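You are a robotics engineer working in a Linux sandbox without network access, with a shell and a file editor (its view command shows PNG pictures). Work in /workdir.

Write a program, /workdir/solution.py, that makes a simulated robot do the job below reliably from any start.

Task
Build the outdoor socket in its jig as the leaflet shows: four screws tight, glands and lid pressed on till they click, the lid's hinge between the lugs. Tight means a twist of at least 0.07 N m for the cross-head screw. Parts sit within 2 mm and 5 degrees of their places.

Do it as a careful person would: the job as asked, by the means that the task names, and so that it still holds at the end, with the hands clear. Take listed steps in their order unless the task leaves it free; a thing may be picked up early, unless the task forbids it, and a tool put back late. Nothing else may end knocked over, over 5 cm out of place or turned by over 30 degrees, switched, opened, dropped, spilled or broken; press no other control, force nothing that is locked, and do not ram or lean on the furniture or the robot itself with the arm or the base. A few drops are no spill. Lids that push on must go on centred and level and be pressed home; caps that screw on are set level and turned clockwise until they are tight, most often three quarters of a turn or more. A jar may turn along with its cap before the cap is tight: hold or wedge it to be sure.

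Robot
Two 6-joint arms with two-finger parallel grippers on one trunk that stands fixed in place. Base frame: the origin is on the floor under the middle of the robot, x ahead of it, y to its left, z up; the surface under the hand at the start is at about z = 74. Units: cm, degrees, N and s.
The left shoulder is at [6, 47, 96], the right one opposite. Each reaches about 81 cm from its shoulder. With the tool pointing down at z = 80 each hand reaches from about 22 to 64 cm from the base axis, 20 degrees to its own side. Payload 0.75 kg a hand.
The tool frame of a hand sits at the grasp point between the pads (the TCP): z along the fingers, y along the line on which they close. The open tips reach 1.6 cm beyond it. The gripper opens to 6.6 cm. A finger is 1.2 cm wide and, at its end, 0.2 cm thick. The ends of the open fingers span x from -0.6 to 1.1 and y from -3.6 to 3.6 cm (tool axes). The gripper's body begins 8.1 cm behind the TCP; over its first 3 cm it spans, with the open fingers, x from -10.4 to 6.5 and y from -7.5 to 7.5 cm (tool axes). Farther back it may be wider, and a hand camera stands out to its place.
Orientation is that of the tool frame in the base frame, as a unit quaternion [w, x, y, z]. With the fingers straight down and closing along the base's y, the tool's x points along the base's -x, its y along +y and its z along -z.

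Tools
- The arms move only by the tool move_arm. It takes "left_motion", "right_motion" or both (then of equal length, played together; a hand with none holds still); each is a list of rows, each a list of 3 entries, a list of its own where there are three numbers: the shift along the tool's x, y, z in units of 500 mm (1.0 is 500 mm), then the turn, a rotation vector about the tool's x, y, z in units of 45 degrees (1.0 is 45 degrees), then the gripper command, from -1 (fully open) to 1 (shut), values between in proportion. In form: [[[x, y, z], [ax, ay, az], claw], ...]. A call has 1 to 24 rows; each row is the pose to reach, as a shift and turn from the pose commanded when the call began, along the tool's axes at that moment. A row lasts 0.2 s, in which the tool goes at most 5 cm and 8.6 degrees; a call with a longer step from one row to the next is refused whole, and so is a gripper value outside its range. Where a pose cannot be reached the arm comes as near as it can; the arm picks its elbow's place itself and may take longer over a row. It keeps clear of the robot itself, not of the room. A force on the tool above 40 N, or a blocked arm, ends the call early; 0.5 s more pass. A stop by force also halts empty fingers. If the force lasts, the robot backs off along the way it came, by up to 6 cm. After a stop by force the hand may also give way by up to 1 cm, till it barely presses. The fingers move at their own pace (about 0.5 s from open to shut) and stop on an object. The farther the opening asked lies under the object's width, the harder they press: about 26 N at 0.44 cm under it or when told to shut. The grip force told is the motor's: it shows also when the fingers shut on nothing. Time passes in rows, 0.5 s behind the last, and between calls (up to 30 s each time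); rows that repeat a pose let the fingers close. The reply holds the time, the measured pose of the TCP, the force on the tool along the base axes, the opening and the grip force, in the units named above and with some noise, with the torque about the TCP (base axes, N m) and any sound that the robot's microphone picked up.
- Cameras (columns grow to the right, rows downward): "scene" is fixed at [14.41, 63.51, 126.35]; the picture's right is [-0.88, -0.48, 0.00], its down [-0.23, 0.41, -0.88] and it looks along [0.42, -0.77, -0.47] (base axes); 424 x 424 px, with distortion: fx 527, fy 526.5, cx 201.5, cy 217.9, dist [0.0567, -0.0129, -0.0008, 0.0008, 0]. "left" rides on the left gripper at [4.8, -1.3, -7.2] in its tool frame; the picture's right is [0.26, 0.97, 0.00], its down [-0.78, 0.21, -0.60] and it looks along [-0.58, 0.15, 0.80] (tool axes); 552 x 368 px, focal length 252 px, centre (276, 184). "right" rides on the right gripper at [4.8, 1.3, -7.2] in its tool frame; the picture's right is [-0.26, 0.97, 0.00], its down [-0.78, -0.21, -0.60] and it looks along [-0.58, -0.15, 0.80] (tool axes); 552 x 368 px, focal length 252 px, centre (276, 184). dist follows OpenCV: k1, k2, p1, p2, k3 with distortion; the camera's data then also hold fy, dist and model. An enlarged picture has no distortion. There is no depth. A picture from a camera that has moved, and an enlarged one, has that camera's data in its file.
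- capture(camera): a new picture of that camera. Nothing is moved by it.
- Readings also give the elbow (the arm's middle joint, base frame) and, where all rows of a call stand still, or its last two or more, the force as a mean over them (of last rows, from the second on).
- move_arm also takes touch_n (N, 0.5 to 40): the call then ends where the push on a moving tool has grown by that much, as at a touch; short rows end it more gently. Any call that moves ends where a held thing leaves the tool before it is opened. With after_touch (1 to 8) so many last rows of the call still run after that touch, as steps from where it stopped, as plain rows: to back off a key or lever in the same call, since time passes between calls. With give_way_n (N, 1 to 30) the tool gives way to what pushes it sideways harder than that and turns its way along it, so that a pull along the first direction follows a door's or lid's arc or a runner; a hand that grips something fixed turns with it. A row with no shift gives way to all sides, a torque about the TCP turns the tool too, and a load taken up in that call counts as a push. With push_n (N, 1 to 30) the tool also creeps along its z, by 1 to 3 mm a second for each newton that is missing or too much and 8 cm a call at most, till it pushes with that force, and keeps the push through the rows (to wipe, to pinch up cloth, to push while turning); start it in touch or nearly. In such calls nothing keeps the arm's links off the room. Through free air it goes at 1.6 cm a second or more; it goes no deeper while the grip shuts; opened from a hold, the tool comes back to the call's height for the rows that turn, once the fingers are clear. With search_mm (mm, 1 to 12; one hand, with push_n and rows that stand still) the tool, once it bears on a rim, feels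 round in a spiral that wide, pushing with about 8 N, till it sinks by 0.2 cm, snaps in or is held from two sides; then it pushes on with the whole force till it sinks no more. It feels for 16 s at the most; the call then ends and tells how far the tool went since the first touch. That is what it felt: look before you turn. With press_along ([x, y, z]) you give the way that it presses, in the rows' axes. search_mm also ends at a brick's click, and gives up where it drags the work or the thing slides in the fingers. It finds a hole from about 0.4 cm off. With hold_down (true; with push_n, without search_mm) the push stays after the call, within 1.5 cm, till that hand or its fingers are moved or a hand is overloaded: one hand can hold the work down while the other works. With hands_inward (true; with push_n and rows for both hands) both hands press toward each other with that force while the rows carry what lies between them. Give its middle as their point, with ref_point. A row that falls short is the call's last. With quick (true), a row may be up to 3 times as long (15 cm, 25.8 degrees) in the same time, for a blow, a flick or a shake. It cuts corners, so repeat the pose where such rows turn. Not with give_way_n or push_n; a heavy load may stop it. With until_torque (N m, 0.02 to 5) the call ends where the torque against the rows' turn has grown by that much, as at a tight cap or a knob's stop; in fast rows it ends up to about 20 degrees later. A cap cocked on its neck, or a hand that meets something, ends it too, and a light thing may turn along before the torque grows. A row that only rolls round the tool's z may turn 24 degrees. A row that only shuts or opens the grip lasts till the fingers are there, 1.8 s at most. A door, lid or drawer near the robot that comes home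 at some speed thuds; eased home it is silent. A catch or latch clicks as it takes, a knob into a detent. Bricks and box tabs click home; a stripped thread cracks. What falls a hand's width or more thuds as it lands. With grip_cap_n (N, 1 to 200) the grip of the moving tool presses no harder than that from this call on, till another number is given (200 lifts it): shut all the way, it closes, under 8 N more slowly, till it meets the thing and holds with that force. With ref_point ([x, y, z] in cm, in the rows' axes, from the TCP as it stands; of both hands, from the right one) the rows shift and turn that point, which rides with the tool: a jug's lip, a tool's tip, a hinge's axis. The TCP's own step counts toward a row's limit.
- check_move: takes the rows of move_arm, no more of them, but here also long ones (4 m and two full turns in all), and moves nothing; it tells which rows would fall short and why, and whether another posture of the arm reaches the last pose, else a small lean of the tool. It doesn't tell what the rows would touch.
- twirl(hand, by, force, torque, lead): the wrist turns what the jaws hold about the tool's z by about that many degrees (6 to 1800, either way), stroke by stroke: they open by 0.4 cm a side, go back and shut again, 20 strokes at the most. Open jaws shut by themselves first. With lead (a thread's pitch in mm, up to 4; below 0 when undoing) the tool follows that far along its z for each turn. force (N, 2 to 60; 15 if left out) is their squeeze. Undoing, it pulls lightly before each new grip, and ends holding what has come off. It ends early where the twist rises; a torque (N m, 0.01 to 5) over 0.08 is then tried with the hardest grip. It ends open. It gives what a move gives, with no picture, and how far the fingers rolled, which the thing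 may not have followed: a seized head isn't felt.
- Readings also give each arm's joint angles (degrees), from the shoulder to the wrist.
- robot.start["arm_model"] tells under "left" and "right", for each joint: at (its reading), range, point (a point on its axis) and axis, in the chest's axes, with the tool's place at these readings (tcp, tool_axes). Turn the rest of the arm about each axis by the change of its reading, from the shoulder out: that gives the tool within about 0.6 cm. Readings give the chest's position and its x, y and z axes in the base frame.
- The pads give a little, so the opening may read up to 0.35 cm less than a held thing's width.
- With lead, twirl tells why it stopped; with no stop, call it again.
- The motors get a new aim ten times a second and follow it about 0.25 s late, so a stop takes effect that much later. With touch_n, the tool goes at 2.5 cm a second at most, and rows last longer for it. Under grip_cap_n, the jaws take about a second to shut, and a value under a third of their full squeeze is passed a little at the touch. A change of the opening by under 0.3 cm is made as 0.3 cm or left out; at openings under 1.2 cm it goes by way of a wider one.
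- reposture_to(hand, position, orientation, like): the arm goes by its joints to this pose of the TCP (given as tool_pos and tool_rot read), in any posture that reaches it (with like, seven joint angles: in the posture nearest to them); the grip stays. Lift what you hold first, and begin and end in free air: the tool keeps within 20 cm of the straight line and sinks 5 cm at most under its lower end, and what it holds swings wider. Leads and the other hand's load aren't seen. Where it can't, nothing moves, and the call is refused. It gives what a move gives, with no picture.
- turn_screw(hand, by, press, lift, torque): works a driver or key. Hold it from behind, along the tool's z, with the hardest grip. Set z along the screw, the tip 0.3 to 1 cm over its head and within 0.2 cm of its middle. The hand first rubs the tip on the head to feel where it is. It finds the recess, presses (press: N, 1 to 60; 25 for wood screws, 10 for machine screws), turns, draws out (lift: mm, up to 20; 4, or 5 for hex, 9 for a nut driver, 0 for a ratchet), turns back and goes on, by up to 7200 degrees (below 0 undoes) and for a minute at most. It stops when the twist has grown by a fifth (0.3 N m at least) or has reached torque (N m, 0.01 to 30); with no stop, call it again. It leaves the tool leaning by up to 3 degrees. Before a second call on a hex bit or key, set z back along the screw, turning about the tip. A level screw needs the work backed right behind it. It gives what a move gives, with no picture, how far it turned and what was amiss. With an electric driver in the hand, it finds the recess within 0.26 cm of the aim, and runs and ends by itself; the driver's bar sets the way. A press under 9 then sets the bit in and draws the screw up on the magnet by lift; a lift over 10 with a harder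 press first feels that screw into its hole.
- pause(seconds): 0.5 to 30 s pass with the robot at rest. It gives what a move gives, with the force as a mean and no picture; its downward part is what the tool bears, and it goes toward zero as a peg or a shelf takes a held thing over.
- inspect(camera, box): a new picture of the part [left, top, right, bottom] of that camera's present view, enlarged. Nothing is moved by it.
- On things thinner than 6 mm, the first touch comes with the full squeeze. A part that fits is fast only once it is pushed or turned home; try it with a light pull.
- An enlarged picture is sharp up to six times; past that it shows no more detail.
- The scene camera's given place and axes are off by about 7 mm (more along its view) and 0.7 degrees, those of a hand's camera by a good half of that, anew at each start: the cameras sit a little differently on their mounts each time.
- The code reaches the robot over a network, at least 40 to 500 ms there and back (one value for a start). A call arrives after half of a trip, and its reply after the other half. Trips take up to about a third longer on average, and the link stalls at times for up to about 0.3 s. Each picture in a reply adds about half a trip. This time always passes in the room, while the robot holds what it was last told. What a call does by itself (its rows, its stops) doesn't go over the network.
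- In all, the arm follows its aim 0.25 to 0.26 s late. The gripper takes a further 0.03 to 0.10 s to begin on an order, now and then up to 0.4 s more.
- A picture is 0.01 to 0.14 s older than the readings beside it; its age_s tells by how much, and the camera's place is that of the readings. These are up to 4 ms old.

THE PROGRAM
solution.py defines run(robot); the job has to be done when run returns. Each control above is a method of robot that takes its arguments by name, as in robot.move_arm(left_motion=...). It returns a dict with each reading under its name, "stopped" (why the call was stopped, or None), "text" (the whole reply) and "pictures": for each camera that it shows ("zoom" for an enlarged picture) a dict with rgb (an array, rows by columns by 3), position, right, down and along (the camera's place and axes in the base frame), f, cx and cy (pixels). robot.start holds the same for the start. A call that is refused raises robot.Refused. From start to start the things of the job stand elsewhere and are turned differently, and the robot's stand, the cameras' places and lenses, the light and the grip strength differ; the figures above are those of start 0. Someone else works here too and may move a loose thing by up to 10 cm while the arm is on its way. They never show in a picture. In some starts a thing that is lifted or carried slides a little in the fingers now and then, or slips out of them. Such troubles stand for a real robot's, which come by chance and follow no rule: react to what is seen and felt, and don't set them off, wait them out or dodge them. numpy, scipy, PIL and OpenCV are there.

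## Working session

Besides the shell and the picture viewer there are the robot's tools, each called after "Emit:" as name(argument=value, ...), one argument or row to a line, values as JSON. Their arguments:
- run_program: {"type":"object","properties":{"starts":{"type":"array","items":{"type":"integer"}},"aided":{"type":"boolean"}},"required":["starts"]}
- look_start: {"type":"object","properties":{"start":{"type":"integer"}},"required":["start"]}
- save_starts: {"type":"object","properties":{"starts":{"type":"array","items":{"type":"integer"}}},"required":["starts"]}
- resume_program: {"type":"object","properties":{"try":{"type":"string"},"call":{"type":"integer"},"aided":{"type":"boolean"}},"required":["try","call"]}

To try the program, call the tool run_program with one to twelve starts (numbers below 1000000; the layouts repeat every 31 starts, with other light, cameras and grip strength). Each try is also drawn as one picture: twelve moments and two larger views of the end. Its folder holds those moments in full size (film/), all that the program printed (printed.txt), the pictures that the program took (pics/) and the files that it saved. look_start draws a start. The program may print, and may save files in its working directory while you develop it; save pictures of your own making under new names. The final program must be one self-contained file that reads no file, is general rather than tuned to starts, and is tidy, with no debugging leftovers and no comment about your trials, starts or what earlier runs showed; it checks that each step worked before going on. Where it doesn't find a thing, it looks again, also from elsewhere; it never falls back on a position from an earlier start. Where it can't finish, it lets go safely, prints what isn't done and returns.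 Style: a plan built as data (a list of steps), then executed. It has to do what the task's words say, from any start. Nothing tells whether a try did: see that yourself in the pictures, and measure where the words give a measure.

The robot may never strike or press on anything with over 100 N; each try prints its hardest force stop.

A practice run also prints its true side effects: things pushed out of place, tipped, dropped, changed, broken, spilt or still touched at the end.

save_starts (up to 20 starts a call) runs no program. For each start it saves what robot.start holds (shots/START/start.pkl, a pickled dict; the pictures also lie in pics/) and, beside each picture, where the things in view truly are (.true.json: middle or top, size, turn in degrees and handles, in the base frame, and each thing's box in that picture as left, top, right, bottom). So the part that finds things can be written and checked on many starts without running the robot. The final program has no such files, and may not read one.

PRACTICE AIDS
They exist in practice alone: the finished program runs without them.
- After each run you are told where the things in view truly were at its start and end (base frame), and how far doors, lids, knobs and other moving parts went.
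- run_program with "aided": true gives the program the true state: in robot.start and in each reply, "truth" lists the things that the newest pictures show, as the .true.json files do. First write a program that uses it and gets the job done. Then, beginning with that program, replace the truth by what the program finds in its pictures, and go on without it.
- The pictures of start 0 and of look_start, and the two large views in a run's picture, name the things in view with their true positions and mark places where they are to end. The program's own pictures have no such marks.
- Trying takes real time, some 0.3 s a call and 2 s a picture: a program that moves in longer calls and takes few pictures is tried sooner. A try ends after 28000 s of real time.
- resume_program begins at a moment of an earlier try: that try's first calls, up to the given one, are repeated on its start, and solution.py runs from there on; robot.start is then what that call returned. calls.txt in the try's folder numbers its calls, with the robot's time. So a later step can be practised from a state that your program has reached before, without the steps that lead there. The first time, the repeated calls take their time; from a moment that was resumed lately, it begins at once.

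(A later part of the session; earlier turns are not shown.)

```bash
cd /workdir; cat src/60_cell.py src/70_eyes.py
```

```text
# ---------------------------------------------------------------- the bench

LEANS = (0, 8, 15, 22, 29, 36, 44, 52)
SURE = 0.62      # share of its outline that a thing must show


class Thing:
    """Something on the bench.  `height` is that of its origin where it is first found.

    It looks the same again after a turn by `period`; 0 stands for any turn.
    `tumbles` are the turns into the poses in which it may lie after a fall; `sunk` are poses in a hole of the stand.
    """

    def __init__(self, name, shape, height, colour=None, period=360, tumbles=()):
        self.name, self.shape, self.height = name, shape, height
        self.colour, self.period = colour, period
        self.radius = norm(shape.points - shape.centre, axis=1).max()
        self.T = self.last_seen = None
        self.fixed = self.fallen = self.askew = False
        self.pad, self.focus, self.sure, self.sunk = 0.0, shape.points, SURE, []
        self.hold([])
        self.skin = np.vstack([np.linspace(s.a, s.b, 9).reshape(-1, 3) for s in shape.solids])
        self.spots = self.skin[np.unique((self.skin / min(1.5, self.radius / 2)).round(), axis=0, return_index=True)[1]]
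        self.rests = [pose(-np.r_[R[:2] @ shape.centre, (shape.points @ R[2]).min()], R) for R in map(rot, tumbles)]

    @property
    def middle(self):
        return apply(self.T, self.shape.centre)

    @property
    def up(self):
        """The vertical in the thing's own axes."""
        return self.T[2, :3]

    @property
    def tumbled(self):
        return self.up[2] < 0.9

    @property
    def heights(self):
        return apply(self.T, self.shape.points)[:, 2]

    def spun(self, T, angles):
        """The pose T turned about the vertical through the thing's middle."""
        return [T @ pose(self.shape.centre, rot(T[2, :3] * a)) @ pose(-self.shape.centre) for a in angles]

    def facings(self, T, step):
        """The pose T turned about the vertical in all the ways that look different."""
        return self.spun(T, np.arange(0, (self.period or 1) if abs(T[2, 2]) > 0.9 else 360, step))

    def hold(self, pairs):
        """Notes the things that come with this one, each with its place; it is known by their looks too."""
        self.holds = pairs
        self.look = Shape(self.shape.solids + [s.moved(place) for t, place in pairs for s in t.shape.solids],
                          self.shape.marks + [m.moved(place) for t, place in pairs for m in t.shape.marks])

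    def put(self, T):
        """Notes where the thing lies, and with it all that comes with it."""
        self.T = T
        for thing, place in self.holds:
            thing.T = None if T is None else T @ place

    def lose(self, fallen=False):
        self.last_seen, self.fixed = np.r_[self.middle[:2], TABLE + 1], False
        self.fallen |= fallen and bool(self.rests)
        self.put(None)


class Grip:
    """A way to hold a part: the fingers' ends meet it at height z, `ahead` and `aside` of its axis.

    The fingers come with `opening`.  At the seat they let go with `loose`, from `drop` above it.
    In a `rough` grip the part may turn till it is `least` wide.
    """

    def __init__(self, width, opening, z, heading, lean, flipped, ahead, aside, cost):
        R = pointing(heading, lean) @ rot(Z * 180 * flipped)
        self.T = pose(rot(Z * heading) @ (ahead, aside, z) - R @ TIP, R)
        self.width, self.opening, self.lean, self.flipped = width, opening, lean, flipped
        self.loose, self.drop, self.drop_cost = opening, 0.0, 0.0
        self.least, self.rough = max(width - 0.5, width / 2), False
        self.cost = cost + lean / 60 + 0.12 * ahead


def grips(width, opening, z, headings, leans, aheads=(0,), asides=(0,), plain=0.0, cost=0.0):
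    """All of these grips.  `plain` is the further cost of a hand whose camera is on the robot's side."""
    return [Grip(width, opening, z, heading, lean, flipped, ahead, aside, cost + (not flipped) * plain)
            for heading in headings for lean in leans for flipped in (True, False) for ahead in aheads
            for aside in asides if ahead <= lean / 9]


def past(solids, ways):
    """The grips whose fingers keep off these solids of the part while they shut."""
    shape = Shape(solids)
    return [g for g in ways if all(shape.distance(apply(g.T, hand_cloud(opening, 1)[:, :3])).min() > 0.3
                                   for opening in (g.width, (g.width + g.opening) / 2, g.opening))]


class Part(Thing):
    """A part of the socket.  `seat` is its place in the jig; it comes there along its axis from `lift` away.

    `waists` are heights on its axis about which it may be pinched from any side; the second serves when it is upside down.
    """

    def __init__(self, name, shape, height, colour, period, tumbles, seat, lift, ways, waists, squeeze=200, gap=0.15):
        super().__init__(name, shape, height, colour, period, tumbles)
        self.seat, self.lift, self.grips, self.waists, self.squeeze, self.gap = seat, lift, ways, waists, squeeze, gap
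        self.round = shape in (GLAND, SCREW)
        self.misfit = (0.2, 0.25, 3.0)         # how far it may seem off its seat: across, in height and turned
        self.chance = np.random.default_rng(0)

    def alike(self, T):
        """The poses that are as good as T."""
        return [T @ turned(Z * a) for a in np.arange(0, 360, 7.5 if self.round else self.period)]

    def ease(self, play, drops=(0.0,), gap=0.12, cost=0.0):
        """Has the fingers open by no more than `play` at the seat, and stop where they are still `gap` off the box."""
        for grip in self.grips:
            grip.loose = grip.width + play
            cloud = apply(grip.T, np.vstack([hand_cloud(w, 1)[:, :3] for w in (grip.width, grip.loose)]))
            grip.drop = next((d for d in drops if BOX.distance(apply(self.seat, cloud + Z * d)).min() > gap), drops[-1])
            grip.drop_cost = cost * (grip.drop ** 2 - drops[0] ** 2)

    def pinches(self, waist):
        """Grips on whatever stands out most at a waist as the part lies now.  They only serve to move it."""
        axis = min(self.T[:3, :3].T, key=lambda a: abs(a[2]))
        frame = inv(self.T) @ flat(*apply(self.T, Z * waist), math.degrees(math.atan2(axis[1], axis[0])))
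        points, found = apply(inv(frame), self.skin), []
        for lean, flipped in itertools.product(LEANS[::2] + LEANS[-1:], (True, False)):
            z, ahead, sides = max(points[:, 2].min() + 0.1 + lean / 130, -0.15), min(lean / 80, 0.4), []
            for heading in range(0, 360, 15):
                x, y, depth = apply(inv(Grip(0, 0, z, heading, lean, flipped, ahead, 0, 0).T), points).T
                back = TIP[2] - depth
                caught = (back > -0.08) & (x > -0.25 - 0.36 * back) & (x < 1.0 + 0.205 * back)
                sides.append([(y * s * (-1) ** flipped - 0.1 * np.maximum(back, 0))[caught].max() for s in (1, -1)])
            widths = np.sum(sides, 1)
            for k in np.nonzero(widths < OPEN - 0.22)[0]:
                grip = Grip(widths[k], min(widths[k] + 1.2, OPEN), z, 15 * k, lean, flipped, ahead, (sides[k][0] - sides[k][1]) / 2, 1)
                grip.T = frame @ grip.T
                grip.rough = bool(k % 6 or widths[k] > min(widths[k - 1], widths[k + 1]) + 0.05)
                if grip.rough or self.round:
                    grip.least = max(widths.min() - 1.5, 0.3)
                    grip.cost += grip.rough + 0.7 * (widths[k] - widths.min())
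                grip.cost += 4 * max(widths[k] - 6, 0) + self.chance.uniform(0, 0.5)    # so that another one gets its turn if this one fails
                found.append(grip)
        return found


@functools.lru_cache(maxsize=32)
def hand_cloud(opening, sign):
    """Balls (x, y, z, radius) that cover the gripper, in the tool's frame."""
    balls = []
    for back in np.r_[0:4.6:0.3, 5, 5.8, 7]:
        xs = np.linspace(max(-0.11 - 0.36 * back, -2.8), 0.86 + 0.205 * back + 0.8 * (back > 4.6), 3)
        ys = np.linspace(min(0.1 * back, 0.6), min(0.23 + 0.432 * back, 2.7), 2 + (back > 1.5))
        balls += [(x, s * (opening / 2 + y), 1.6 - back, 0) for x in xs for s in (-1, 1) for y in ys]
    balls += [(x, y, z, 0.8) for x in (-1.6, 2.4) for y in np.linspace(-7, 7, 11) for z in (-7.4, -8.8)]
    balls += [(x, y, z, 1.0) for x, z in ((-6, -8.9), (-7.9, -8.9), (-9.7, -8.9), (-10.6, -10.6), (-10, -12.8), (-7, -12.8))
              for y in (-2, 0, 2)]
    balls += [(-1, 0, z, 4.2) for z in (-11.5, -14.5, -17.5, -20)] + [(5, 1.3 * sign, -7.7, 2.0)]
    return np.array(balls)


class Bench:
    """The two arms among the things, and how they get about without touching any."""

    def __init__(self, robot):
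        self.robot = robot
        self.left, self.right = self.arms = Arm(robot, 'left'), Arm(robot, 'right')
        sides, around = (0, 90, 180, 270), range(0, 360, 10)
        faces = [0 * X, 90 * X, 90 * Y, 180 * X]
        self.jig = Thing('jig', JIG, PLATE, 'dark', 90)
        self.stand = Thing('stand', STAND, TABLE + 1.3, 'brown')
        self.driver = Thing('electric driver', DRIVER, TABLE + 0.6, 'blue')
        self.driver.pad, self.driver.focus, self.driver.lift = 0.4, DRIVER.points[DRIVER.points[:, 2] < 12], BORE_DEPTH + 1
        self.block = Thing('tool block', BLOCK, TABLE + 7)
        self.bore = Thing('hole in the tool block', BORE, TABLE + 7, period=0)
        self.hole = Thing('screw hole', SCREW_HOLE, PLATE + FLANGE, period=0)
        self.rest = Thing('gasket rest', REST, TABLE + 1.3)
        self.rest.pad = 0.15
        self.box = Part('box', BOX, TABLE, 'white', 180, faces, np.eye(4), 7.2,
                        grips(6.0, OPEN, 3.9, sides, LEANS, (0, 0.8), plain=0.6) +
                        grips(6.0, OPEN, 4.3, sides, (29, 33, 36, 40), (0.8, 1.2), plain=0.6, cost=0.5), (3.8, 1.2), gap=0.1)
        self.strip = Part('terminal strip', STRIP, TABLE, 'white', 180, faces, pose(Z * 0.3), 6.5,
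                          grips(1.5, 2.8, 1.17, (0, 180), LEANS + (12, 18, 25), (0, 0.7, 1.0, 1.3), plain=0.3) +
                          grips(3.4, 4.6, 0.6, (90, 270), LEANS, cost=1.0), (0.9,), gap=0.0)
        nut = [g for z, cost in ((0.6, 0), (0.72, 0.6), (0.84, 1.6))
               for g in grips(2.28, 3.0, z, (0,), (30, 37, 44, 51, 58, 64), (0.13,), cost=cost)]
        self.glands = [Part(side + ' gland', GLAND, TABLE + 1.3, 'white', 60, faces[:2] + faces[3:],
                            pose((0, 3 * s, GLAND_HEIGHT), rot(X * -90 * s)), 2.2, nut, (0.6,), gap=0.05)
                       for side, s in (('right', -1), ('left', 1))]
        self.gasket = Part('gasket', GASKET, TABLE + 1.3, 'dark', 90, faces[:1], pose(Z * BOX_HEIGHT), 2.5,
                           grips(0.42, 1.5, -0.15, sides, LEANS, asides=(-2.8, 2.8), plain=0.3), (), 10)
        self.insert = Part('insert', INSERT, TABLE + 2.9, 'blue', 360, [0 * X, 71 * X, -71 * X, 71 * Y, -71 * Y, 180 * X],
                           pose(Z * (BOX_HEIGHT + 0.2)), 4.8,
                           past(INSERT.solids[-2:], grips(4.62, 5.8, 0.75, around, LEANS, plain=0.3)), (1.0, -0.7))
        self.lid = Part('lid', LID, TABLE, 'blue', 360, faces[::3], pose(Z * FLANGE), 3.0,
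                        past(LID.solids[1:], grips(5.3, OPEN, 0.35, around, LEANS, plain=0.3)), (0.55,), gap=0.0)
        head = [g for z, cost in ((-0.4, 0), (-0.3, 0.8)) for g in grips(0.9, 1.6, z, (0,), LEANS[1:], cost=cost) if not g.flipped]
        self.screws = [Part('screw %d' % (k + 1), SCREW, TABLE + 2.2, 'white', 0, [81 * X],
                            pose((HOLE * sx, HOLE * sy, FLANGE + 0.8)), 2.6, head, (-0.3,), 12, gap=0.02)
                       for k, (sx, sy) in enumerate([(1, 1), (1, -1), (-1, 1), (-1, -1)])]
        self.strip.ease(0.45, np.arange(0.65, 4, 0.05), 0.1, cost=2)
        self.gasket.ease(1.0, np.arange(0.2, 1, 0.05), cost=8)
        self.glands[0].ease(0.35)
        self.screws[0].ease(0.4, (0.4,))
        self.hole.sure, self.strip.misfit, self.lid.misfit = 0.55, (0.25, 0.2, 4), (0.25, 0.4, 9)
        for screw in self.screws:
            screw.sure, screw.misfit = 0.4, (0.25, 0.3, 20)
        self.stand.hold([(t, pose(p)) for t, p in zip(self.glands + self.screws, GLAND_PLACES + SCREW_PLACES)])
        for part, place in self.stand.holds:
            part.sunk = [pose(Z * place[2, 3])]
        self.driver.hold([(self.block, pose(Z * BORE_DEPTH))])
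        self.bore.holds = [(self.block, np.eye(4))]
        self.gasket.hold([(self.rest, np.eye(4))])
        self.things = [self.jig, self.stand, self.driver, self.box, self.insert, self.lid, self.gasket, self.strip,
                       *self.glands, *self.screws, self.block, self.rest]

    def other(self, arm):
        return self.left if arm is self.right else self.right

    def placed(self, *but):
        """The things that are known to lie somewhere."""
        return [t for t in self.things if t.T is not None and t not in but and all(t is not arm.held for arm in self.arms)]

    @staticmethod
    def balls(arm, q, opening, carried=True):
        T, (_, _, elbow, wrist, _, _), _ = arm.true_links(q)
        cloud = hand_cloud(round(opening, 1), arm.sign)
        parts = [np.c_[apply(T, cloud[:, :3]), cloud[:, 3]], np.c_[np.linspace(wrist, elbow, 7)[1:], np.full(6, 4.5)]]
        if carried and arm.held:
            parts.append(np.c_[apply(T @ arm.grip, arm.held.spots), np.full(len(arm.held.spots), 0.3)])
        return np.vstack(parts)

    @staticmethod
    def room(balls, obstacles, tips=True):
        """The least gap between the balls and the table, the back of the bench, the trunk or an obstacle."""
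        P, r = balls[:, :3], balls[:, 3]
        low = P[:, 2] - TABLE - r + (not tips) * (r == 0) * 5
        back, trunk = BACK + 0.3 * (P[:, 2] - TABLE) - P[:, 0] - r, (P[:, ::2] - TRUNK).max(1) - r
        gap = min(low.min(), back.min(), trunk.min(), 5.0)
        for thing in obstacles:
            near = norm(P - thing.middle, axis=1) < thing.radius + thing.pad + r + max(gap, 0)
            if near.any():
                gap = min(gap, (thing.shape.distance(apply(inv(thing.T), P[near])) - r[near]).min() - thing.pad)
        return gap

    def crowding(self, arm, path, margin, limit):
        """By how much the arm comes nearer to anything than `margin` (less at both ends); counted up to `limit`."""
        obstacles = self.placed()
        other = self.other(arm)
        theirs = cKDTree(self.balls(other, other.q, other.width)[:, :3])

        def gap(q):
            balls = self.balls(arm, q, arm.width)
            return min(self.room(balls, obstacles), (theirs.query(balls[::4, :3])[0] - balls[::4, 3]).min() - 6)

        ends = [(q, gap(q)) for q in (path[0], path[-1])]
        worst = 0.0
        for q in path[1:-1:3] + path[2:-1:3] + path[3:-1:3]:
            worst = max(worst, min([margin] + [g - 0.25 + 0.08 * np.abs(q - end).max() for end, g in ends]) - gap(q))
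            if worst > limit:
                break
        return worst

    @staticmethod
< truncated lines 268-407 >
... = [(t, t.T) for t in self.placed(*(t for t, _ in thing.holds))]
        for t, place in things + [(a.held, a.T @ a.grip) for a in self.arms if a.held]:
            centre = apply(view @ place, t.shape.centre)
            spans = np.degrees(t.radius / norm(centre) + thing.radius / norm(sight))
            if t is not thing and angle_between(centre, sight) < 1.2 * spans:
                shapes.append((t.shape, view @ place))
        return shapes

    def match(self, arm, pic, thing, guesses, reach, prior):
        """The pose within `reach` of one of the guesses that suits the picture best, in the camera's frame."""
        view = inv(arm.T @ arm.camera)
        scale = pic.f / max(apply(view @ guesses[0], thing.shape.centre)[2], 3)
        grain = float(np.clip(0.03 * thing.radius * scale, 1, 6))
        fine = max(0.028 * scale, 1.2)
        others = self.around(arm, thing, guesses[0])
        look = LYING_SCREW if thing.shape is SCREW and abs(guesses[0][2, 2]) < 0.5 else thing.look
        starts = [(view @ T, view @ T) for T in guesses]
        width = max(0.6 * reach * scale, 2)
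        if width > 2.5 * grain or len(guesses) > 3:
            starts = sweep(pic, look, [T for T, _ in starts], reach * scale, others, grain, keep=3)
            width = 2.2 * grain
        widths = np.geomspace(width, max(0.6 * grain, 1), 3)
        fits = [(refine(pic, look, T, others, prior, mean, widths), mean) for T, mean in starts]
        if not fits:
            return Fit(view @ guesses[0])
        best, mean = max(fits, key=lambda f: f[0].score * f[0].count / (f[0].count + 15))
        best = refine(pic, look, best.T, others, prior, mean, (max(0.35 * grain, fine), fine), spacing=3)
        if len(guesses) > 1 and best.score > 0.4:
            quarters = [best.T @ turned(Z * a) for a in range(0, thing.period, 90)]
            best = max([refine(pic, look, T, others, prior, T, (2 * fine, fine), 3) for T in quarters],
                       key=lambda f: f.evidence, default=best)
        whole = pic.pixels(apply(best.T, thing.spots))
        hidden = cast(others, pic.rays(whole))[0] < apply(best.T, thing.shape.centre)[2] - thing.radius
        best.shown = np.mean(pic.holds(whole) & ~hidden)
        return best

    @staticmethod
    def play(thing, slack, turn):
        """Covariance of a thing's pose, if it may have slid by `slack` and turned by `turn`."""
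        sway = 0.1 if thing.fixed else 6 if thing.askew else 1
        return inv(spread(slack / 2 + 0.01, 0.04 * sway, 0.4 * sway, turn / 2 + 0.05, thing.up))

    def anchor(self, arm, thing, fit):
        """Corrects the arm by what is known of a thing's pose, and a loose thing's pose by the arm.

        Gives False if a fixed thing is seen where it cannot be.
        """
        seen, noise = arm.camera @ fit.T, inv(fit.info + 1e-4 * np.eye(6))
        if thing.fixed:
            agrees = arm.correct(seen, noise, thing.T, self.play(thing, 0, 0)) is not None
            if not agrees:
                arm.forget()
            return agrees
        now = arm.T @ seen
        known = levelled(pose(np.r_[now[:2, 3], thing.T[2, 3]], now), thing.up)
        likeliest = arm.correct(seen, noise, known, self.play(thing, 40, 100))
        thing.put(now if likeliest is None else likeliest)
        return True

    def locate(self, arm, thing, slack=0.0, turn=0.0):
        """Looks at a thing that should lie within `slack` cm and `turn` degrees of where it is thought to."""
        arm.age()
        doubt = arm.doubt(thing.T)
        reach = 3 * blur(doubt) + slack
        pic = self.snap(arm, apply(thing.T, thing.look.points), reach + 0.2)
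        dot = not thing.period and abs(thing.up[2]) > 0.9          # it shows neither a turn nor its distance
        yaws = [0] if dot else np.arange(-(turn // 8), turn // 8 + 1) * 8
        fit = self.match(arm, pic, thing, thing.spun(thing.T, yaws), reach, inv(3 * doubt + self.play(thing, slack, turn)))
        if fit.score < min(0.36 + 0.08 * reach + (not thing.fixed), thing.sure) or fit.count < 35:
            return False
        if not dot:
            return self.anchor(arm, thing, fit)
        eye = arm.T @ arm.camera
        sight = eye[:3, :3] @ fit.T[:3, 3]
        thing.put(pose(eye[:3, 3] + sight * (thing.T - eye)[2, 3] / sight[2], thing.T))
        return True

    def regard(self, arm, slack=0.1, turn=1.0):
        """Looks how the part lies in the fingers."""
        thing, T = arm.held, arm.T @ arm.grip
        pic = self.snap(arm, apply(T, thing.focus), 0.7)
        fit = self.match(arm, pic, thing, [T], 2 * slack, spread(slack, slack, turn, turn))
        if fit.score < SURE + 0.05:
            moved = self.match(arm, pic, thing, [T], 0.8, spread(0.4, 0.4, 8, 8))
            between_fingers = abs(apply(arm.camera @ moved.T @ inv(arm.grip), TIP)[1]) < 0.25
            if between_fingers and moved.evidence > fit.evidence + 0.08 * fit.count:
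                fit = moved
        found = fit.score > SURE and fit.count > 40
        if found:
            arm.grip = arm.camera @ fit.T
        return found

    def ground(self, places, thing):
        """The height at which a thing would come to lie at each of these places."""
        eye = np.array([45, 0, 1000.0])
        below = [(t.shape, pose(-eye) @ t.T) for t in (self.jig, self.stand, self.block, self.box, self.insert)
                 if t in self.placed(thing)]
        return eye[2] + (TABLE - eye[2]) * np.minimum(cast(below, at_height(places, TABLE) - eye)[0], 1)

    def spots(self, arm, pic, thing):
        """Places on the bench where the picture has a patch of the thing's colour and size."""
        view, cell = inv(arm.T @ arm.camera), 0.5
        grid = np.stack(np.meshgrid(np.arange(20, BACK, cell), np.arange(-44, 44, cell), indexing='ij'), -1)

        def pixels(z):
            return pic.pixels(apply(view, np.dstack([grid, np.broadcast_to(z, grid.shape[:2])])))

        rays = pic.rays(np.mgrid[2:pic.size[1]:4, 2:pic.size[0]:4].reshape(2, -1).T[:, ::-1])
        _, material, owner = cast([(make_fingers(round(arm.width, 2)), inv(arm.camera))] +
                                  [(t.shape, view @ t.T) for t in self.placed(thing) if t.colour], rays)
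        hidden = (owner >= 0) & ~np.isin(material, [MATERIAL[m] for m in CONTRASTS[thing.colour] if thing.fallen])
        hidden = cv2.dilate(hidden.reshape((pic.size[1] + 1) // 4, -1).astype(np.uint8), np.ones((3, 3)))
        hidden = cv2.resize(hidden, tuple(pic.size), interpolation=cv2.INTER_NEAREST) > 0
        u = pixels(TABLE)
        u = u[pic.holds(u)].astype(int)
        u = u[~hidden[u[:, 1], u[:, 0]]]
        if len(u) < 50:
            return []
        mask = colour_masks(pic.smooth, (u[:, 1], u[:, 0]))[thing.colour] & ~hidden
        if thing.fallen:
            body, base = apply(thing.rests[0], thing.shape.points), self.ground(grid.reshape(-1, 2), thing)
        else:
            body, base = thing.shape.solids[0].points, np.full(grid.size // 2, thing.height)
        base = base.reshape(grid.shape[:2])
        u = pixels(base + body[:, 2].mean()).astype(np.float32)
        top = cv2.remap(mask.astype(np.float32), u[..., 0], u[..., 1], cv2.INTER_LINEAR)
        size = np.sqrt(np.prod(np.ptp(body[:, :2], axis=0))) / cell
        top = cv2.morphologyEx(top, cv2.MORPH_CLOSE, np.ones((int(min(size, 10)) | 1,) * 2), borderValue=0)
        patch = cv2.GaussianBlur(top, (0, 0), 0.35 * size) - 0.8 * cv2.GaussianBlur(top, (0, 0), 0.9 * size)
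        if thing.fallen:
            patch /= 1 + (norm(grid - thing.last_seen[:2], axis=2) / 25) ** 2
        found = []
        while len(found) < 5 and patch.max() > (0.05 if thing.fallen else 0.09):
            best = np.unravel_index(patch.argmax(), patch.shape)
            patch[norm(grid - grid[best], axis=2) < max(size * cell, 2)] = 0
            found.append(flat(*grid[best], base[best]))
        return found

    def likely(self, arm, pic, thing):
        """Poses at which a wide picture may show the thing, the best first."""
        fits = [self.match(arm, pic, thing, thing.facings(T, 12), 1 + 0.4 * thing.radius, spread(3, 1.5, 3, 10))
                for T in self.spots(arm, pic, thing)]
        fits = sorted((f for f in fits if f.shown > 0.6 and f.score > 0.4), key=lambda f: -f.score)
        return [arm.T @ arm.camera @ f.T for f in fits[:2]]

    def discover(self, arm, pic, thing):
        """Looks for a thing in a wide picture, and makes sure of it in an enlarged one."""
        for T in self.likely(arm, pic, thing):
            close = self.snap(arm, apply(T, thing.shape.points), 1.2)
            fit = self.match(arm, close, thing, thing.facings(T, 10), 1.0, inv(3 * arm.doubt(T) + inv(spread(3, 3, 1, 10))))
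            seen = arm.T @ arm.camera @ fit.T
            upright = angle_between(seen[:3, 2], Z) < 10 and abs(seen[2, 3] - thing.height) < 3.5
            if fit.score > SURE and fit.shown > 0.6 and upright:
                fit.T = fit.T @ turned(Z * (wrap(yaw_of(seen), thing.period) - yaw_of(seen)))
                thing.T = pose(Z * thing.height)
                if thing is self.jig:
                    self.square_up(arm, fit)
                else:
                    self.anchor(arm, thing, fit)
                return True
        return False

    def leaning(self, arm, pic, thing, T, reach):
        """The best fit for a thing that hangs askew on something, and so lies higher than it would at T."""
        def askew(rest):
            middle = apply(T @ rest, thing.shape.centre)
            sight = middle - (arm.T @ arm.camera)[:3, 3]
            return [pose(middle + sight / sight[2] * 0.4 * thing.radius, rot(np.r_[tilt, 0])) @ pose(-middle) @ F
                    for tilt in np.vstack([ring(15, 6), ring(32, 10)]) for F in thing.facings(T @ rest, 18)]

        prior = spread(2, 2, 12, 12)
        fit = max((self.match(arm, pic, thing, askew(rest), reach, prior) for rest in thing.rests), key=lambda f: f.evidence)
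        seen, centre = arm.T @ arm.camera @ fit.T, thing.shape.centre
        sides = [seen @ pose(centre, R) @ pose(-centre) for R in Rotation.create_group('O').as_matrix()] * (thing is self.box)
        return max([fit] + [self.match(arm, pic, thing, [side], 0.6, prior) for side in sides], key=lambda f: f.evidence)

    def recover(self, arm, pic, thing):
        """Looks for a thing that may have fallen on any of its sides, and on top of something."""
        def clear(fit):
            return fit.evidence > 0.42 * fit.count and fit.shown > 0.6 and fit.count > 100

        thing.askew = True
        for T in self.spots(arm, pic, thing):
            reach = 1 + 0.3 * thing.radius
            close = self.snap(arm, apply(T, prism(ring(thing.radius, 8), 0, thing.radius)), reach)
            fits = [(self.match(arm, close, thing, thing.facings(T @ rest, 12), reach,
                                spread(2, 0.25 * thing.radius, 1.5, 10, rest[2, :3])), rest) for rest in thing.rests + thing.sunk]
            fit, rest = max(fits, key=lambda f: f[0].evidence)
            beside = self.room(np.array([[*T[:2, 3], TABLE + 1, 0]]), self.placed(), False) < 0.8 * thing.radius
            askew = self.leaning(arm, close, thing, T, reach) if beside and not clear(fit) else fit
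            if clear(askew) and askew.evidence > fit.evidence + 0.05 * askew.count:
                thing.T = arm.T @ arm.camera @ askew.T
                return True
            if fit.score > SURE and fit.shown > 0.6 and fit.count > 40:
                thing.T = seen = arm.T @ arm.camera @ fit.T
                rest = max(thing.alike(rest), key=lambda alike: alike[2, :3] @ seen[2, :3])
                height = min(TABLE, *self.ground(thing.middle[None, :2], thing), key=lambda z: abs(z + rest[2, 3] - seen[2, 3]))
                thing.T = pose(Z * height) @ rest
                return self.anchor(arm, thing, fit)
        return False

    def viewpoints(self, point, distance):
        """Arms with postures from which their cameras look down on a point from different sides, the steepest first."""
        found, best = [], []
        for arm, (lean, flipped), heading in itertools.product(self.arms, STARES, range(-60, 91, 30)):
            R = pointing(heading * arm.sign, lean) @ rot(Z * 180 * flipped)
            sight = R @ arm.camera[:3, :3] @ unit(np.array([0, -0.25, 1]))
            q = arm.solve(pose(point - distance * sight - R @ arm.camera[:3, 3], R), spare=5)
            if q is not None and not arm.held and self.room(self.balls(arm, q, OPEN), self.placed()) > 2.5:
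                found.append((angle_between(sight, -Z) + 0.1 * arm.apart(q, arm.q), sight, arm, q))
        for view in sorted(found, key=lambda f: f[0]):
            if all(angle_between(view[1], other[1]) > 20 for other in best):
                best.append(view)
        return [view[2:] for view in best[:2]]

    def search(self, things):
        """Looks over the bench from one place after another, first where they were last, till all of these things are found."""
        lost = [t for t in things if t.T is None]
        views = [view for t in lost if t.last_seen is not None for view in self.viewpoints(t.last_seen, 26)]
        views += [(getattr(self, side), pose(position, pointing(heading, lean))) for side, position, heading, lean in LOOKOUTS]
        for arm, place in views:
            if all(t.T is not None for t in things):
                return
            if not arm.held and arm.claw > -1:
                self.open_hand(arm, OPEN)
            self.travel(arm, place)
            arm.age()
            if self.jig.fixed and self.in_view(arm, self.jig, arm.T) > 0.45:
                self.locate(arm, self.jig)
            pic = self.snap(arm)
            for thing in (t for t in things if t.T is None):
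                (self.recover if thing.fallen else self.discover)(arm, pic, thing)
        lost = [t for t in things if t.T is None]
        for thing in lost:
            thing.fallen = bool(thing.rests) and thing.last_seen is not None
        if lost:
            raise Trouble('could not find the ' + ', the '.join(t.name for t in lost))

    def square_up(self, arm, fit):
        """Takes the jig, which is bolted square to the bench, as the measure of all places and directions."""
        seen, self.jig.fixed = arm.camera @ fit.T, True
        found = arm.correct(seen, inv(fit.info), flat(*(arm.T @ seen)[:2, 3], PLATE), self.play(self.jig, 40, 0), np.inf)
        self.jig.T = flat(*found[:2, 3], PLATE)

    @staticmethod
    def in_view(arm, thing, tool):
        """The share of a thing that the camera sees past the fingers and what they hold, with the tool at that pose."""
        points = apply(inv(tool @ arm.camera) @ thing.T, thing.spots)
        shapes = [(make_fingers(round(arm.width, 2)), inv(arm.camera))]
        shapes += [(arm.held.shape, inv(arm.camera) @ arm.grip)] if arm.held else []
        return np.mean(arm.lens.holds(arm.lens.pixels(points)) & (cast(shapes, points)[2] < 0))
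```

```bash
cd /workdir; sed -n 262,349p src/60_cell.py; sed -n 1,62p src/70_eyes.py
```

```text
            worst = max(worst, min([margin] + [g - 0.25 + 0.08 * np.abs(q - end).max() for end, g in ends]) - gap(q))
            if worst > limit:
                break
        return worst

    @staticmethod
    def leg(start, end):
        """Joint angles from one posture to another.  The forearm does not roll while the wrist is nearly straight."""
        count = int(np.abs((end - start) * (1, 1, 0.7, 0.4, 0.4, 0.3)).max() / 1.6) + 1
        path = np.linspace(start, end, count + 1)[1:]
        share = np.cumsum(np.clip(np.abs(path[:, 4]) - 12, 0.01, 12))
        path[:, 3::2] = start[3::2] + np.outer(share / share[-1], (end - start)[3::2])
        return list(path)

    def paths(self, arm, goal, margin):
        """Paths of joint angles to a posture: those with room to spare, and after them the least narrow ones."""
        narrow, limit = [], 0.5
        for route in self.routes(arm, goal):
            if any(q is None for q in route):
                continue
            path = [arm.q]
            for q in route:
                path += self.leg(path[-1], q)
            lack = self.crowding(arm, path, margin, limit)
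            if lack == 0:
                yield path
            elif lack < limit:
                narrow, limit = [path] + narrow, lack
        yield from narrow

    def exits(self, arm, q):
        """Postures a short straight way off this one, first those that have most room on the way."""
        T, obstacles, found = arm.tool(q), self.placed(), []
        for way in [-T[:3, 2], *unit(np.array([w for w in itertools.product((0, -1, 1), (0, -1, 1), (1, 0)) if any(w)]))]:
            stops = [(arm.solve if way[2] < 1 else arm.nearest)(pose(way * d) @ T, q) for d in (0.6, 1.2, 2.5, 4)]
            if all(p is not None and np.abs(p - q).max() < 45 for p in stops):
                gaps = [min(self.room(self.balls(arm, p, arm.width), obstacles), 2.5) for p in stops]
                found.append((np.dot(gaps, (4, 2, 1, 1)) + 0.3 * way[2], stops[-1]))
        return [p for _, p in sorted(found, key=lambda f: -f[0])] or [q]

    def routes(self, arm, goal):
        """Ways to a posture, the plainest first: each is a list of postures to pass."""
        def raised(q, reach):
            T = arm.tool(q)
            inward = unit((arm.shoulder - T[:3, 3]) * (1, 1, 0))
            return arm.solve(pose((Z * draw.uniform(0, 1) + inward * draw.uniform(0, 0.7)) * reach) @ T, q)

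        yield [goal]
        ends, draw = [self.exits(arm, q) for q in (arm.q, goal)], np.random.default_rng(0)
        yield [ends[0][0], ends[1][0], goal]
        for k in range(400):
            first, last = (exits[min(draw.geometric(0.5), len(exits)) - 1] for exits in ends)
            middle = [raised(q, min(4 + k / 3, 22)) for q in (first, last)]
            if k > 50 and k % 2:
                via = (first + last) / 2 + draw.normal(size=6) * (15, 15, 15, 35, 25, 35) - (0, 18, 0, 0, 0, 0)
                middle.insert(1, np.clip(via, JOINT_LOW + 5, JOINT_HIGH - 5))
            yield [first, *middle, last, goal]

    def travel(self, arm, T, *onward, margin=2.0):
        """Takes the hand through free air to a posture, or to a pose from which it can go `onward` to others."""
        way = [T] if np.ndim(T) == 1 else arm.through([T, *onward])
        if way is None:
            raise Trouble('the %s arm does not reach where it should' % arm.side)
        other = self.other(arm)
        if norm(np.linspace(arm.T, arm.tool(way[0]), 6)[1:, :3, 3] - other.T[:3, 3], axis=1).min() < 32 and not other.held:
            self.park(other)
        self.transit(arm, way[0], margin)

    def transit(self, arm, goal, margin):
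        for path in itertools.islice(self.paths(arm, goal, margin), 12):
            if arm.allowed(path[1:]):
                stopped = arm.follow(path[1:2] + path[2:-3:2] + path[max(len(path) - 3, 2):], rest=2)
                if stopped:
                    raise Trouble('the %s arm was stopped on its way: %s' % (arm.side, stopped))
                return
        raise Trouble('there is no free way for the %s arm' % arm.side)

    def open_hand(self, arm, opening):
        """Sets the opening of an empty hand, after backing off from whatever its fingers would meet."""
        for _ in range(3):
            if self.room(self.balls(arm, arm.q, opening), self.placed()) < 0.3:
                arm.follow(self.leg(arm.q, self.exits(arm, arm.q)[0]), rest=2)
        arm.jaws(opening)

    def park(self, arm):
        T = pose((28, -30 * arm.sign, 106), pointing(20 * arm.sign, 5))
        if norm(arm.off(T)) > 4:
            self.transit(arm, arm.solve(T), 2.0)

# ---------------------------------------------------------------- looking

# Where a hand goes to look over the bench: side, TCP, heading and lean.
LOOKOUTS = [('right', (33, -12, 105), 0, 0), ('right', (36, -27, 106), 0, 0), ('left', (33, 12, 105), 0, 0),
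            ('left', (38, 25, 104), 0, 0), ('right', (42, -8, 103), 10, 8), ('left', (46, 12, 103), -10, 8),
            ('right', (26, -14, 106), 0, -10), ('left', (25, 20, 106), 0, -10), ('left', (34, 4, 102), -30, 10),
            ('right', (34, -4, 102), 35, 10), ('right', (32, -24, 105), -25, 5), ('left', (34, 26, 104), 25, 5)]
STARES = [(23, True), (35, True), (10, True), (0, False), (15, False), (30, False)]    # the hand's lean, and its being flipped
CONTRASTS = {'white': ('slate', 'brown', 'blue'), 'blue': ('slate', 'brown', 'white', 'steel'), 'dark': ('white',), 'brown': ()}


def colour_masks(rgb, table):
    """Which pixels are blue, white, dark or brown beside the table's wood."""
    c = np.log(rgb + 8)
    c -= np.median(c[table], 0)
    cool, light, green = c[..., 2] - c[..., 0], c[..., 1], c[..., 2] - c[..., 1]
    blue = (cool > 1.0) & (green > 0.55)
    return {'blue': blue, 'white': (cool > 0.22) & (light > -0.55) & ~blue,
            'dark': (cool > 0) & (light < -0.55) & ~blue,
            'brown': (light < -0.5) & (c[..., 0] - light > 0.03) & (cool < 0.45)}


class Eyes(Bench):
    """Finds the things in the pictures of the hands' cameras."""

    def calibrate(self, arm):
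        """Finds how the camera sits on the hand from the fingers' outline, against the brightest that was behind it."""
        data = dict(self.robot.start['pictures'][arm.side])
        for k, (_, position, heading, lean) in enumerate(look for look in LOOKOUTS if look[0] == arm.side):
            self.travel(arm, pose(position, pointing(heading, lean)))
            data['rgb'] = np.maximum(data['rgb'], self.snap(arm).rgb)
            fit = refine(Picture(data), make_fingers(OPEN), inv(arm.camera), prior=spread(0.6, 1.0, 0.6, 0.6),
                         widths=(14, 10, 7, 4, 2, 1, 0.8), spacing=2)
            print('  calib', arm.side, fit.score, untwist(inv(arm.camera) @ inv(fit.T)))  # DEV
            if fit.score > 0.95 - 0.04 * k and norm(rotvec(fit.T @ arm.camera)) < 2:
                arm.camera = inv(fit.T)
                return
        raise Trouble('the %s fingers do not show clearly' % arm.side)

    def snap(self, arm, points=None, margin=0.5):
        """A new picture, enlarged on these points."""
        box = np.r_[0, 0, arm.lens.size]
        if points is not None:
            C = apply(inv(arm.T @ arm.camera), points)
            u = np.clip(arm.lens.pixels(C), 0, arm.lens.size)
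            half = (u.max(0) - u.min(0)) / 2 + margin * arm.lens.f / max(C[:, 2].mean(), 3)
            half = np.clip((half / arm.lens.size).max(), 1 / 12, 0.5) * arm.lens.size
            middle = np.clip((u.max(0) + u.min(0)) / 2, half, arm.lens.size - half)
            box = np.r_[middle - half, middle + half]
        return Picture(self.robot.inspect(camera=arm.side, box=[int(round(v)) for v in box])['pictures']['zoom'])

    def around(self, arm, thing, T):
        """The shapes that may hide a thing at T or lie behind it, in the camera's frame."""
        view = inv(arm.T @ arm.camera)
        shapes = [(make_fingers(round(arm.width, 2)), inv(arm.camera))]
        sight = apply(view @ T, thing.shape.centre)
        things = [(t, t.T) for t in self.placed(*(t for t, _ in thing.holds))]
        for t, place in things + [(a.held, a.T @ a.grip) for a in self.arms if a.held]:
            centre = apply(view @ place, t.shape.centre)
            spans = np.degrees(t.radius / norm(centre) + thing.radius / norm(sight))
            if t is not thing and angle_between(centre, sight) < 1.2 * spans:
```

```bash
cd /workdir; cat src/80_hands.py src/83_driver.py
```

```text
# ---------------------------------------------------------------- picking up and setting down

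RELAYS = [(x, y) for x in (29, 32, 35, 38, 41, 44) for y in range(-18, 19, 3)]


class Hands(Eyes):
    """Picks parts up, and passes them from hand to hand or from grip to grip by way of the table."""

    def risk(self, arm, part, grip, T, obstacles, seated=False):
        """How awkward it is for an arm to hold a part at T, coming from above or along the seat's axis; inf if it cannot."""
        tool = T @ grip.T
        if tool[2, 2] > -0.15:
            return np.inf
        drop, lift, opening = (T[:3, 2] * grip.drop, T[:3, 2] * part.lift, grip.loose) if seated else (0, Z * 3, grip.opening)
        way = arm.through([pose(lift) @ tool, pose(drop) @ tool], spare=2.5)
        if way is None:
            return np.inf
        above, q = way
        balls = np.vstack([self.balls(arm, p, opening, False) for p in (q, above)])
        tips, body = (self.room(balls[which], obstacles, False) for which in (balls[:, 3] == 0, balls[:, 3] > 0))
        if tips < part.gap or body < 0 or balls[:, 2].min() < TABLE - 0.1 and part is not self.gasket:
            return np.inf
        cramp = min(arm.leeway(q), arm.leeway(above), 15)
        straight = min(abs(q[4]), abs(above[4]))
        near = 0.3 / (min(tips, 2) - part.gap + 0.2) + 1 / (min(body, 2.5) + 0.3) - 0.35
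        near += 2.5 * max(1.5 - self.room(balls[balls[:, 3] > 0], [t for t in obstacles if t is self.driver]), 0)
        stretch = max(45 - q[2], 0) / 20 + 250 / min(q[2], above[2]) ** 2
        return near + 3 / cramp + max(20 - straight, 0) / 10 + grip.cost / 2 + seated * (stretch + grip.drop_cost)

    def choices(self, part, ways, poses, seated=False):
        """For each arm and grip that can hold the part in one of these poses: the least risk, and that pose."""
        obstacles, found = self.placed(part), {}
        for arm, grip, T in itertools.product(self.arms, ways, poses):
            risk = self.risk(arm, part, grip, T, obstacles, seated)
            if risk < found.get((arm, grip), (np.inf,))[0]:
                found[arm, grip] = risk, T
        return found

    def relays(self, part, rests, away=0.0):
        """Poses on the table at free places that both hands reach, at least so far from where the part is."""
        def space(place):
            ball = np.array([[*place, TABLE + 5, 0]])
            return min([6.0] + [t.shape.distance(apply(inv(t.T), ball[:, :3] - Z * h))[0] - part.radius
                                for t in self.placed(part) for h in (4.5, 2)])

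        def rank(place):
            far = max(norm(arm.shoulder[:2] - place) for arm in self.arms)
            return max(far - 56, 0) + 2 * (6 - space(place)) + 0.05 * norm(part.T[:2, 3] - place)

        best = []
        for place in sorted(RELAYS, key=rank):
            if space(place) > 1.5 and norm(part.T[:2, 3] - place) > away and all(norm(np.subtract(place, p)) > 5 for p in best):
                best.append(place)
        return [T for place in best[:4] for rest in rests
                for T in part.facings(flat(*place, TABLE) @ rest, 60 if part.round and rest[2, 2] > 0.9 else 15)]

    def first_move(self, part, starts, ends, relays):
        """The arm, the grip, the poses between which to move the part, and whether that is one of the ends and no relay."""
        def cheapest(options, poses, bound):
            """The best of these ways to hold the part that also works in one of the poses."""
            found = (bound,)
            for (arm, grip), (risk, T) in options:
                for place in poses if risk + grip.cost / 2 + 0.35 < found[0] else ():
                    if not grip.rough or place[2, :3] @ T[2, :3] > 0.85:
                        found = min(found, (risk + self.risk(arm, part, grip, place, obstacles), arm, grip, T, place),
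                                    key=lambda f: f[0])
            return found

        obstacles = self.placed(part)
        best = min(((risk + ends[key][0], *key, T, ends[key][1], True) for key, (risk, T) in starts.items() if key in ends),
                   key=lambda move: move[0], default=(np.inf,))
        starts, ends = (sorted(options.items(), key=lambda option: option[1][0]) for options in (starts, ends))
        for relay in relays if starts and ends else ():
            poses = part.alike(relay)[::2 if part.round else 1]
            onward = cheapest(ends, poses, best[0] - starts[0][1][0] - 0.5)
            there = cheapest(starts, poses, best[0] - onward[0] - 0.2) if len(onward) > 1 else ()
            if len(there) > 1:
                best = (there[0] + onward[0] + 0.2, *there[1:], False)
        return best[1:]

    def plan(self, part, aside=False):
        """The next move with a part: the arm, the grip, the pose to bring it to, and whether that is its seat.

        None if there is no way.  With `aside` the part is only to be put elsewhere on the table.
        """
        pinches = [grip for waist in part.waists[:1 + (part.up[2] < -0.5)] for grip in part.pinches(waist)]
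        starts = {**self.choices(part, part.grips, part.alike(part.T)), **self.choices(part, pinches, [part.T])}
        ends = self.choices(part, part.grips, part.alike(self.jig.T @ part.seat)[:None if part.round else 1], True)
        upright = [rest for rest in part.rests if rest[2, 2] > 0.9]
        same = [max(part.rests, key=lambda rest: max(T[2, :3] @ part.up for T in part.alike(rest)))] * bool(part.tumbled)
        better = [rest for rest in part.rests if 0.5 < rest[2, 2] - part.up[2] < 1.6]
        if aside:
            ends = {(arm, copy.copy(grip)): end for (arm, grip), end in ends.items()}
        move = self.first_move(part, starts, ends, self.relays(part, upright + same, 12 * aside))
        seated = bool(move) and move[-1]
        if not move and starts and ends and better:
            ends = self.choices(part, [grip for grip in pinches if not grip.rough],
                                [T for relay in self.relays(part, better)[::2] for T in part.alike(relay)[::1 + 3 * part.round]])
            move = self.first_move(part, starts, ends, self.relays(part, same))
        if not move:
            return None
        arm, grip, start, goal, _ = move
        grip.cost += 0.3                       # so that another one gets its turn if this one fails
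        grip = copy.copy(grip)
        grip.T = inv(part.T) @ start @ grip.T
        return arm, grip, goal @ inv(start) @ part.T, seated

    def carrier(self, part):
        """The stand if the part is on it, else the part itself."""
        return self.stand if any(held is part for held, _ in self.stand.holds) else part

    def detach(self, part):
        """Notes that a part no longer goes with any other thing."""
        for thing in self.things:
            thing.hold([h for h in thing.holds if thing is not part and h[0] is not part])

    def holder(self, thing):
        return next((arm for arm in self.arms if arm.held is thing), None)

    def pick(self, arm, part, grip):
        """Takes hold of a part and lifts it.  Gives False if it lies elsewhere than was thought."""
        def above(height):
            """The tool's pose on its way in, where the fingers' ends are so far over the part's top."""
            T = part.T @ grip.T
            return T @ pose(Z * (height + part.heights.max() - apply(T, TIP)[2]) / T[2, 2])

        before, onward = part.T, [part.T @ grip.T, pose(Z * 3) @ part.T @ grip.T]
        self.open_hand(arm, grip.opening)
        self.travel(arm, onward[1] if arm.through([above(2.5), *onward]) is None else above(2.5), *onward)
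        carrier = self.carrier(part)
        if not self.locate(arm, carrier, 1.0, 8):
            carrier.lose()
            return False
        if carrier is not part and not self.locate(arm, part, 0.4, 8):
            if part.fallen:
                self.detach(part)
            self.carrier(part).lose()
            return False
        moved = untwist(inv(before) @ part.T)
        if norm(moved[:3]) > 2.5 or norm(moved[3:]) > 20 or self.risk(arm, part, grip, part.T, self.placed(part)) == np.inf:
            return False
        for _ in range(4):
            arm.go(above(0.6), rest=2)
            if not self.locate(arm, part, 0.1):
                return False
            if norm(arm.off(above(0.6))) < 0.3:
                break
        goal = part.T @ grip.T
        floor = part.heights.min() if part.tumbled else TABLE
        dig = floor - apply(goal, hand_cloud(grip.opening, arm.sign)[:, :3])[:, 2].min()
        within = min(0.15, (grip.opening - grip.width) / 4)
        if dig > -0.3 * part.tumbled:
            arm.settle(pose(Z * (dig + 0.3)) @ goal, within=within, depth=0.15)
            arm.feel(pose(Z * dig) @ goal, -Z, 0.6, step=0.12)
        else:
            if within < 0.12:
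                arm.settle(above(0.3), goal[:3, 2], within=within)
            arm.settle(goal, goal[:3, 2], within=0.15, depth=0.1, tries=8)
        tool = arm.T
        arm.jaws(0, part.squeeze)
        if not grip.least < arm.width < grip.width + 0.3:
            arm.jaws(grip.opening)
            arm.go(above(2))
            part.fallen = True
            return False
        arm.held, arm.grip, arm.grasped = part, inv(tool) @ part.T, arm.width
        arm.grip[1, 3] = inv(grip.T)[1, 3]
        self.detach(part)
        arm.go(pose(Z * 3) @ arm.T, step=0.6, rest=2)
        arm.lifted = arm.q
        if not grip.rough:
            self.regard(arm, 0.15, 2)
        return True

    def release(self, arm, opening):
        part, arm.held = arm.held, None
        part.T = arm.T @ arm.grip
        arm.jaws(opening)
        return part

    def set_down(self, arm, grip, T):
        """Sets the held part on the table."""
        part = arm.held
        self.travel(arm, pose(Z * 3) @ T @ inv(arm.grip), T @ inv(arm.grip))
        if not grip.rough:
            self.regard(arm)
        tool = T @ inv(arm.grip)
        arm.go(pose(Z * 1.0) @ tool, step=0.5)
        arm.feel(tool, -Z, 1.2, apply(arm.grip, part.shape.centre))
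        arm.push([np.zeros(3)])
        self.release(arm, grip.opening)
        part.T, part.fallen = levelled(pose(np.r_[part.T[:2, 3], T[2, 3]], part.T), T[2, :3]), True
        part.askew = part.tumbled
        arm.go(pose(Z * 3.5) @ arm.T, rest=2)
        if not self.locate(arm, part, 0.8, 48 if grip.rough else 8):
            part.lose()

    def put_down(self, arm):
        """Sets the held part on the table in the easiest way that there is."""
        part, grip = arm.held, copy.copy(self.errand[1])
        part.T, grip.T = arm.T @ arm.grip, inv(arm.grip)
        obstacles = self.placed(part)
        poses = [T for relay in self.relays(part, part.rests) for T in part.alike(relay)[::1 + part.round]]
        risks = [self.risk(arm, part, grip, T, obstacles) + 3 * (1 - T[2, 2]) for T in poses]
        if min(risks, default=np.inf) < np.inf:
            self.set_down(arm, grip, poses[np.argmin(risks)])

# ---------------------------------------------------------------- the electric driver

DRIVER_GRIPS = [Grip(4.2, 6.0, z, heading, 82, True, 0.4, 0, z / 10 + abs(heading) / 5)
                for z in (15.5, 17, 18.5) for heading in (0, -4, 4, -8, 8, -12, 12)]
DRIVER_WEIGHT = 4.0
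RAKE_TILTS = (0, 15, -15)


class Driving(Hands):
    """Works the electric driver.  The hand holds it from the side, so that its camera sees the bit."""

    def comfort(self, arm, poses, opening, obstacles):
        """How much room the joints and the hand have in these tool poses; below 0 if they will not do."""
        way = arm.through(poses)
        if way is None:
            return -9.0
        return min(min(3.0, (arm.leeway(q) - 2) / 4, (abs(q[4]) - 15) / 8, self.room(self.balls(arm, q, opening, False), obstacles))
                   for q in way)

    def take_driver(self, height=0.0):
        """Takes the driver out of its block, holding it at least so far from its tip."""
        driver = self.driver

        def poses(grip):
            T = driver.T @ grip.T
            return [T @ pose(-Z * 7), T, pose(Z * 8.5) @ T]

        def merit(arm, grip):
            return self.comfort(arm, poses(grip), grip.opening, self.placed(driver)) - grip.cost

        self.search([driver])
        arm = min(self.arms, key=lambda arm: norm(arm.shoulder - driver.middle))
        ways = [grip for grip in DRIVER_GRIPS if grip.T[2, 3] > height]
        grip = max(ways, key=lambda grip: merit(arm, grip))
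        self.open_hand(arm, grip.opening)
        self.travel(arm, *poses(grip))
        if not self.locate(arm, driver, 1.0, 16):
            self.park(arm)
            driver.put(None)
            raise Trouble('the driver is not where it was')
        grip = max(ways, key=lambda grip: merit(arm, grip))
        driver.hold([])
        for back in (5, 3.2):
            arm.go(driver.T @ grip.T @ pose(-Z * back), rest=2)
            self.locate(arm, driver, 0.2)
        T = driver.T @ grip.T
        arm.settle(T, T[:3, 2], within=0.12, depth=0.12)
        tool = arm.T
        arm.jaws(0)
        arm.held, arm.grip, arm.grasped = driver, inv(tool) @ driver.T, arm.width
        arm.sag += arm.give(arm.q, -Z * DRIVER_WEIGHT, TIP)
        arm.go(pose(Z * 8.5) @ tool, step=0.7, rest=2)
        self.regard(arm, 0.3, 5)
        return arm

    def stance(self, arm, tip, stroke=np.zeros(3), headings=range(-80, 81, 10), tilts=(0,)):
        """The driver's pose with its bit at that point in which the arm has most room, also after a stroke; and that room."""
        def rated(heading, tilt):
            T = flat(*tip, heading) @ turned(Y * tilt)
            poses = [pose(shift) @ T @ inv(arm.grip) for shift in (Z * 3, Z * 0, stroke)]
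            return T, self.comfort(arm, poses, arm.width, obstacles) - abs(heading - np.median(headings)) / 400 - abs(tilt) / 100

        obstacles = self.placed()
        return max(itertools.starmap(rated, itertools.product(headings, tilts)), key=lambda way: way[1])

    @staticmethod
    def behind(part, way):
        """Where the bit comes down to push a part that way."""
        points = apply(part.T, part.shape.points)
        tip = part.middle + way * (((points - part.middle) @ way).min() - 0.8)
        return np.r_[tip[:2], part.heights.min() + min(np.ptp(part.heights) / 5, 0.35)]

    def clearing(self, arm, part):
        """The nearest place where a hand gets at a part from many sides, and to which it can slide straight."""
        def free(shift):
            points = [apply(pose(shift * k) @ part.T, part.spots) + Z * 0.3 for k in np.linspace(0, 1, 10)]
            gaps = [self.room(np.c_[p, np.zeros(len(p))], obstacles, False) for p in points]
            bit = self.behind(part, unit(shift)) + np.outer(np.arange(0.5, 9, 0.5), Z)
            return (all(gap > min(gaps[0] - 0.05 + 0.15 * k, 0.25 if raised else 1.0) for k, gap in enumerate(gaps)) and
                    self.room(np.c_[bit, np.zeros(len(bit))], obstacles) > 0.35)

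        def reached(shift):
            tips = [self.behind(part, unit(shift)) + shift * k for k in (0, 1, 0.5)]
            return all(self.stance(arm, tip, unit(shift) * 2, tilts=RAKE_TILTS)[1] > 0.3 for tip in tips)

        def sides(shift):
            T = flat(*(part.middle + shift)[:2], TABLE + min(np.ptp(part.heights) * 0.8, 3.6))
            return len({heading for heading, grip in probes for arm in self.arms
                        if self.risk(arm, part, grip, T, obstacles) < 1.8})

        obstacles, raised = self.placed(part), part.heights.min() > TABLE + 0.5
        probes = [(heading, grip) for heading in range(-90, 91, 15) for grip in grips(0, OPEN, 0, (heading,), (22, 36, 48))]
        for shift in (np.r_[way, 0] * far for far in range(3, 28, 2) for way in ring(1, 24)):
            if free(shift) and sides(shift) >= 5 and reached(shift):
                return part.middle + shift
        part.lose()
        raise Trouble('there is no room to move the %s to' % part.name)

    def rake(self, part):
        """Pushes a part along with the driver's bit, stroke by stroke, to where a hand reaches it."""
        def stroke():
            way = (goal - part.middle) * (1, 1, 0)
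            return self.behind(part, unit(way)), unit(way) * min(norm(way) + 1, 4.2)

        arm = self.holder(self.driver) or self.take_driver(18)
        goal, part.fallen, part.askew = self.clearing(arm, part), True, True
        for _ in range(20):
            if norm((goal - part.middle)[:2]) < 1.5:
                return
            T, comfort = self.stance(arm, *stroke(), tilts=RAKE_TILTS)
            if comfort < -0.2:
                raise Trouble('the driver does not get behind the ' + part.name)
            self.travel(arm, pose(Z * 3) @ T @ inv(arm.grip), T @ inv(arm.grip), margin=1.0)
            self.regard(arm)
            before = part.middle
            if not self.locate(arm, part, 1.0, 16):
                raise Trouble('the %s does not show' % part.name)
            goal = goal + part.middle - before
            tip, shift = stroke()
            tool = pose(tip, T) @ inv(arm.grip)
            for step in (Z * 3, Z * 0, shift, shift * 0.85, shift * 0.85 + Z * 3):
                arm.go(pose(step) @ tool, step=0.4)
            part.T = pose(shift * 0.6) @ part.T
            if part.heights.min() > TABLE + 0.5 or not self.locate(arm, part, 2.0, 56):
                part.lose()
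                self.search([part])
                if self.plan(part):
                    return
```

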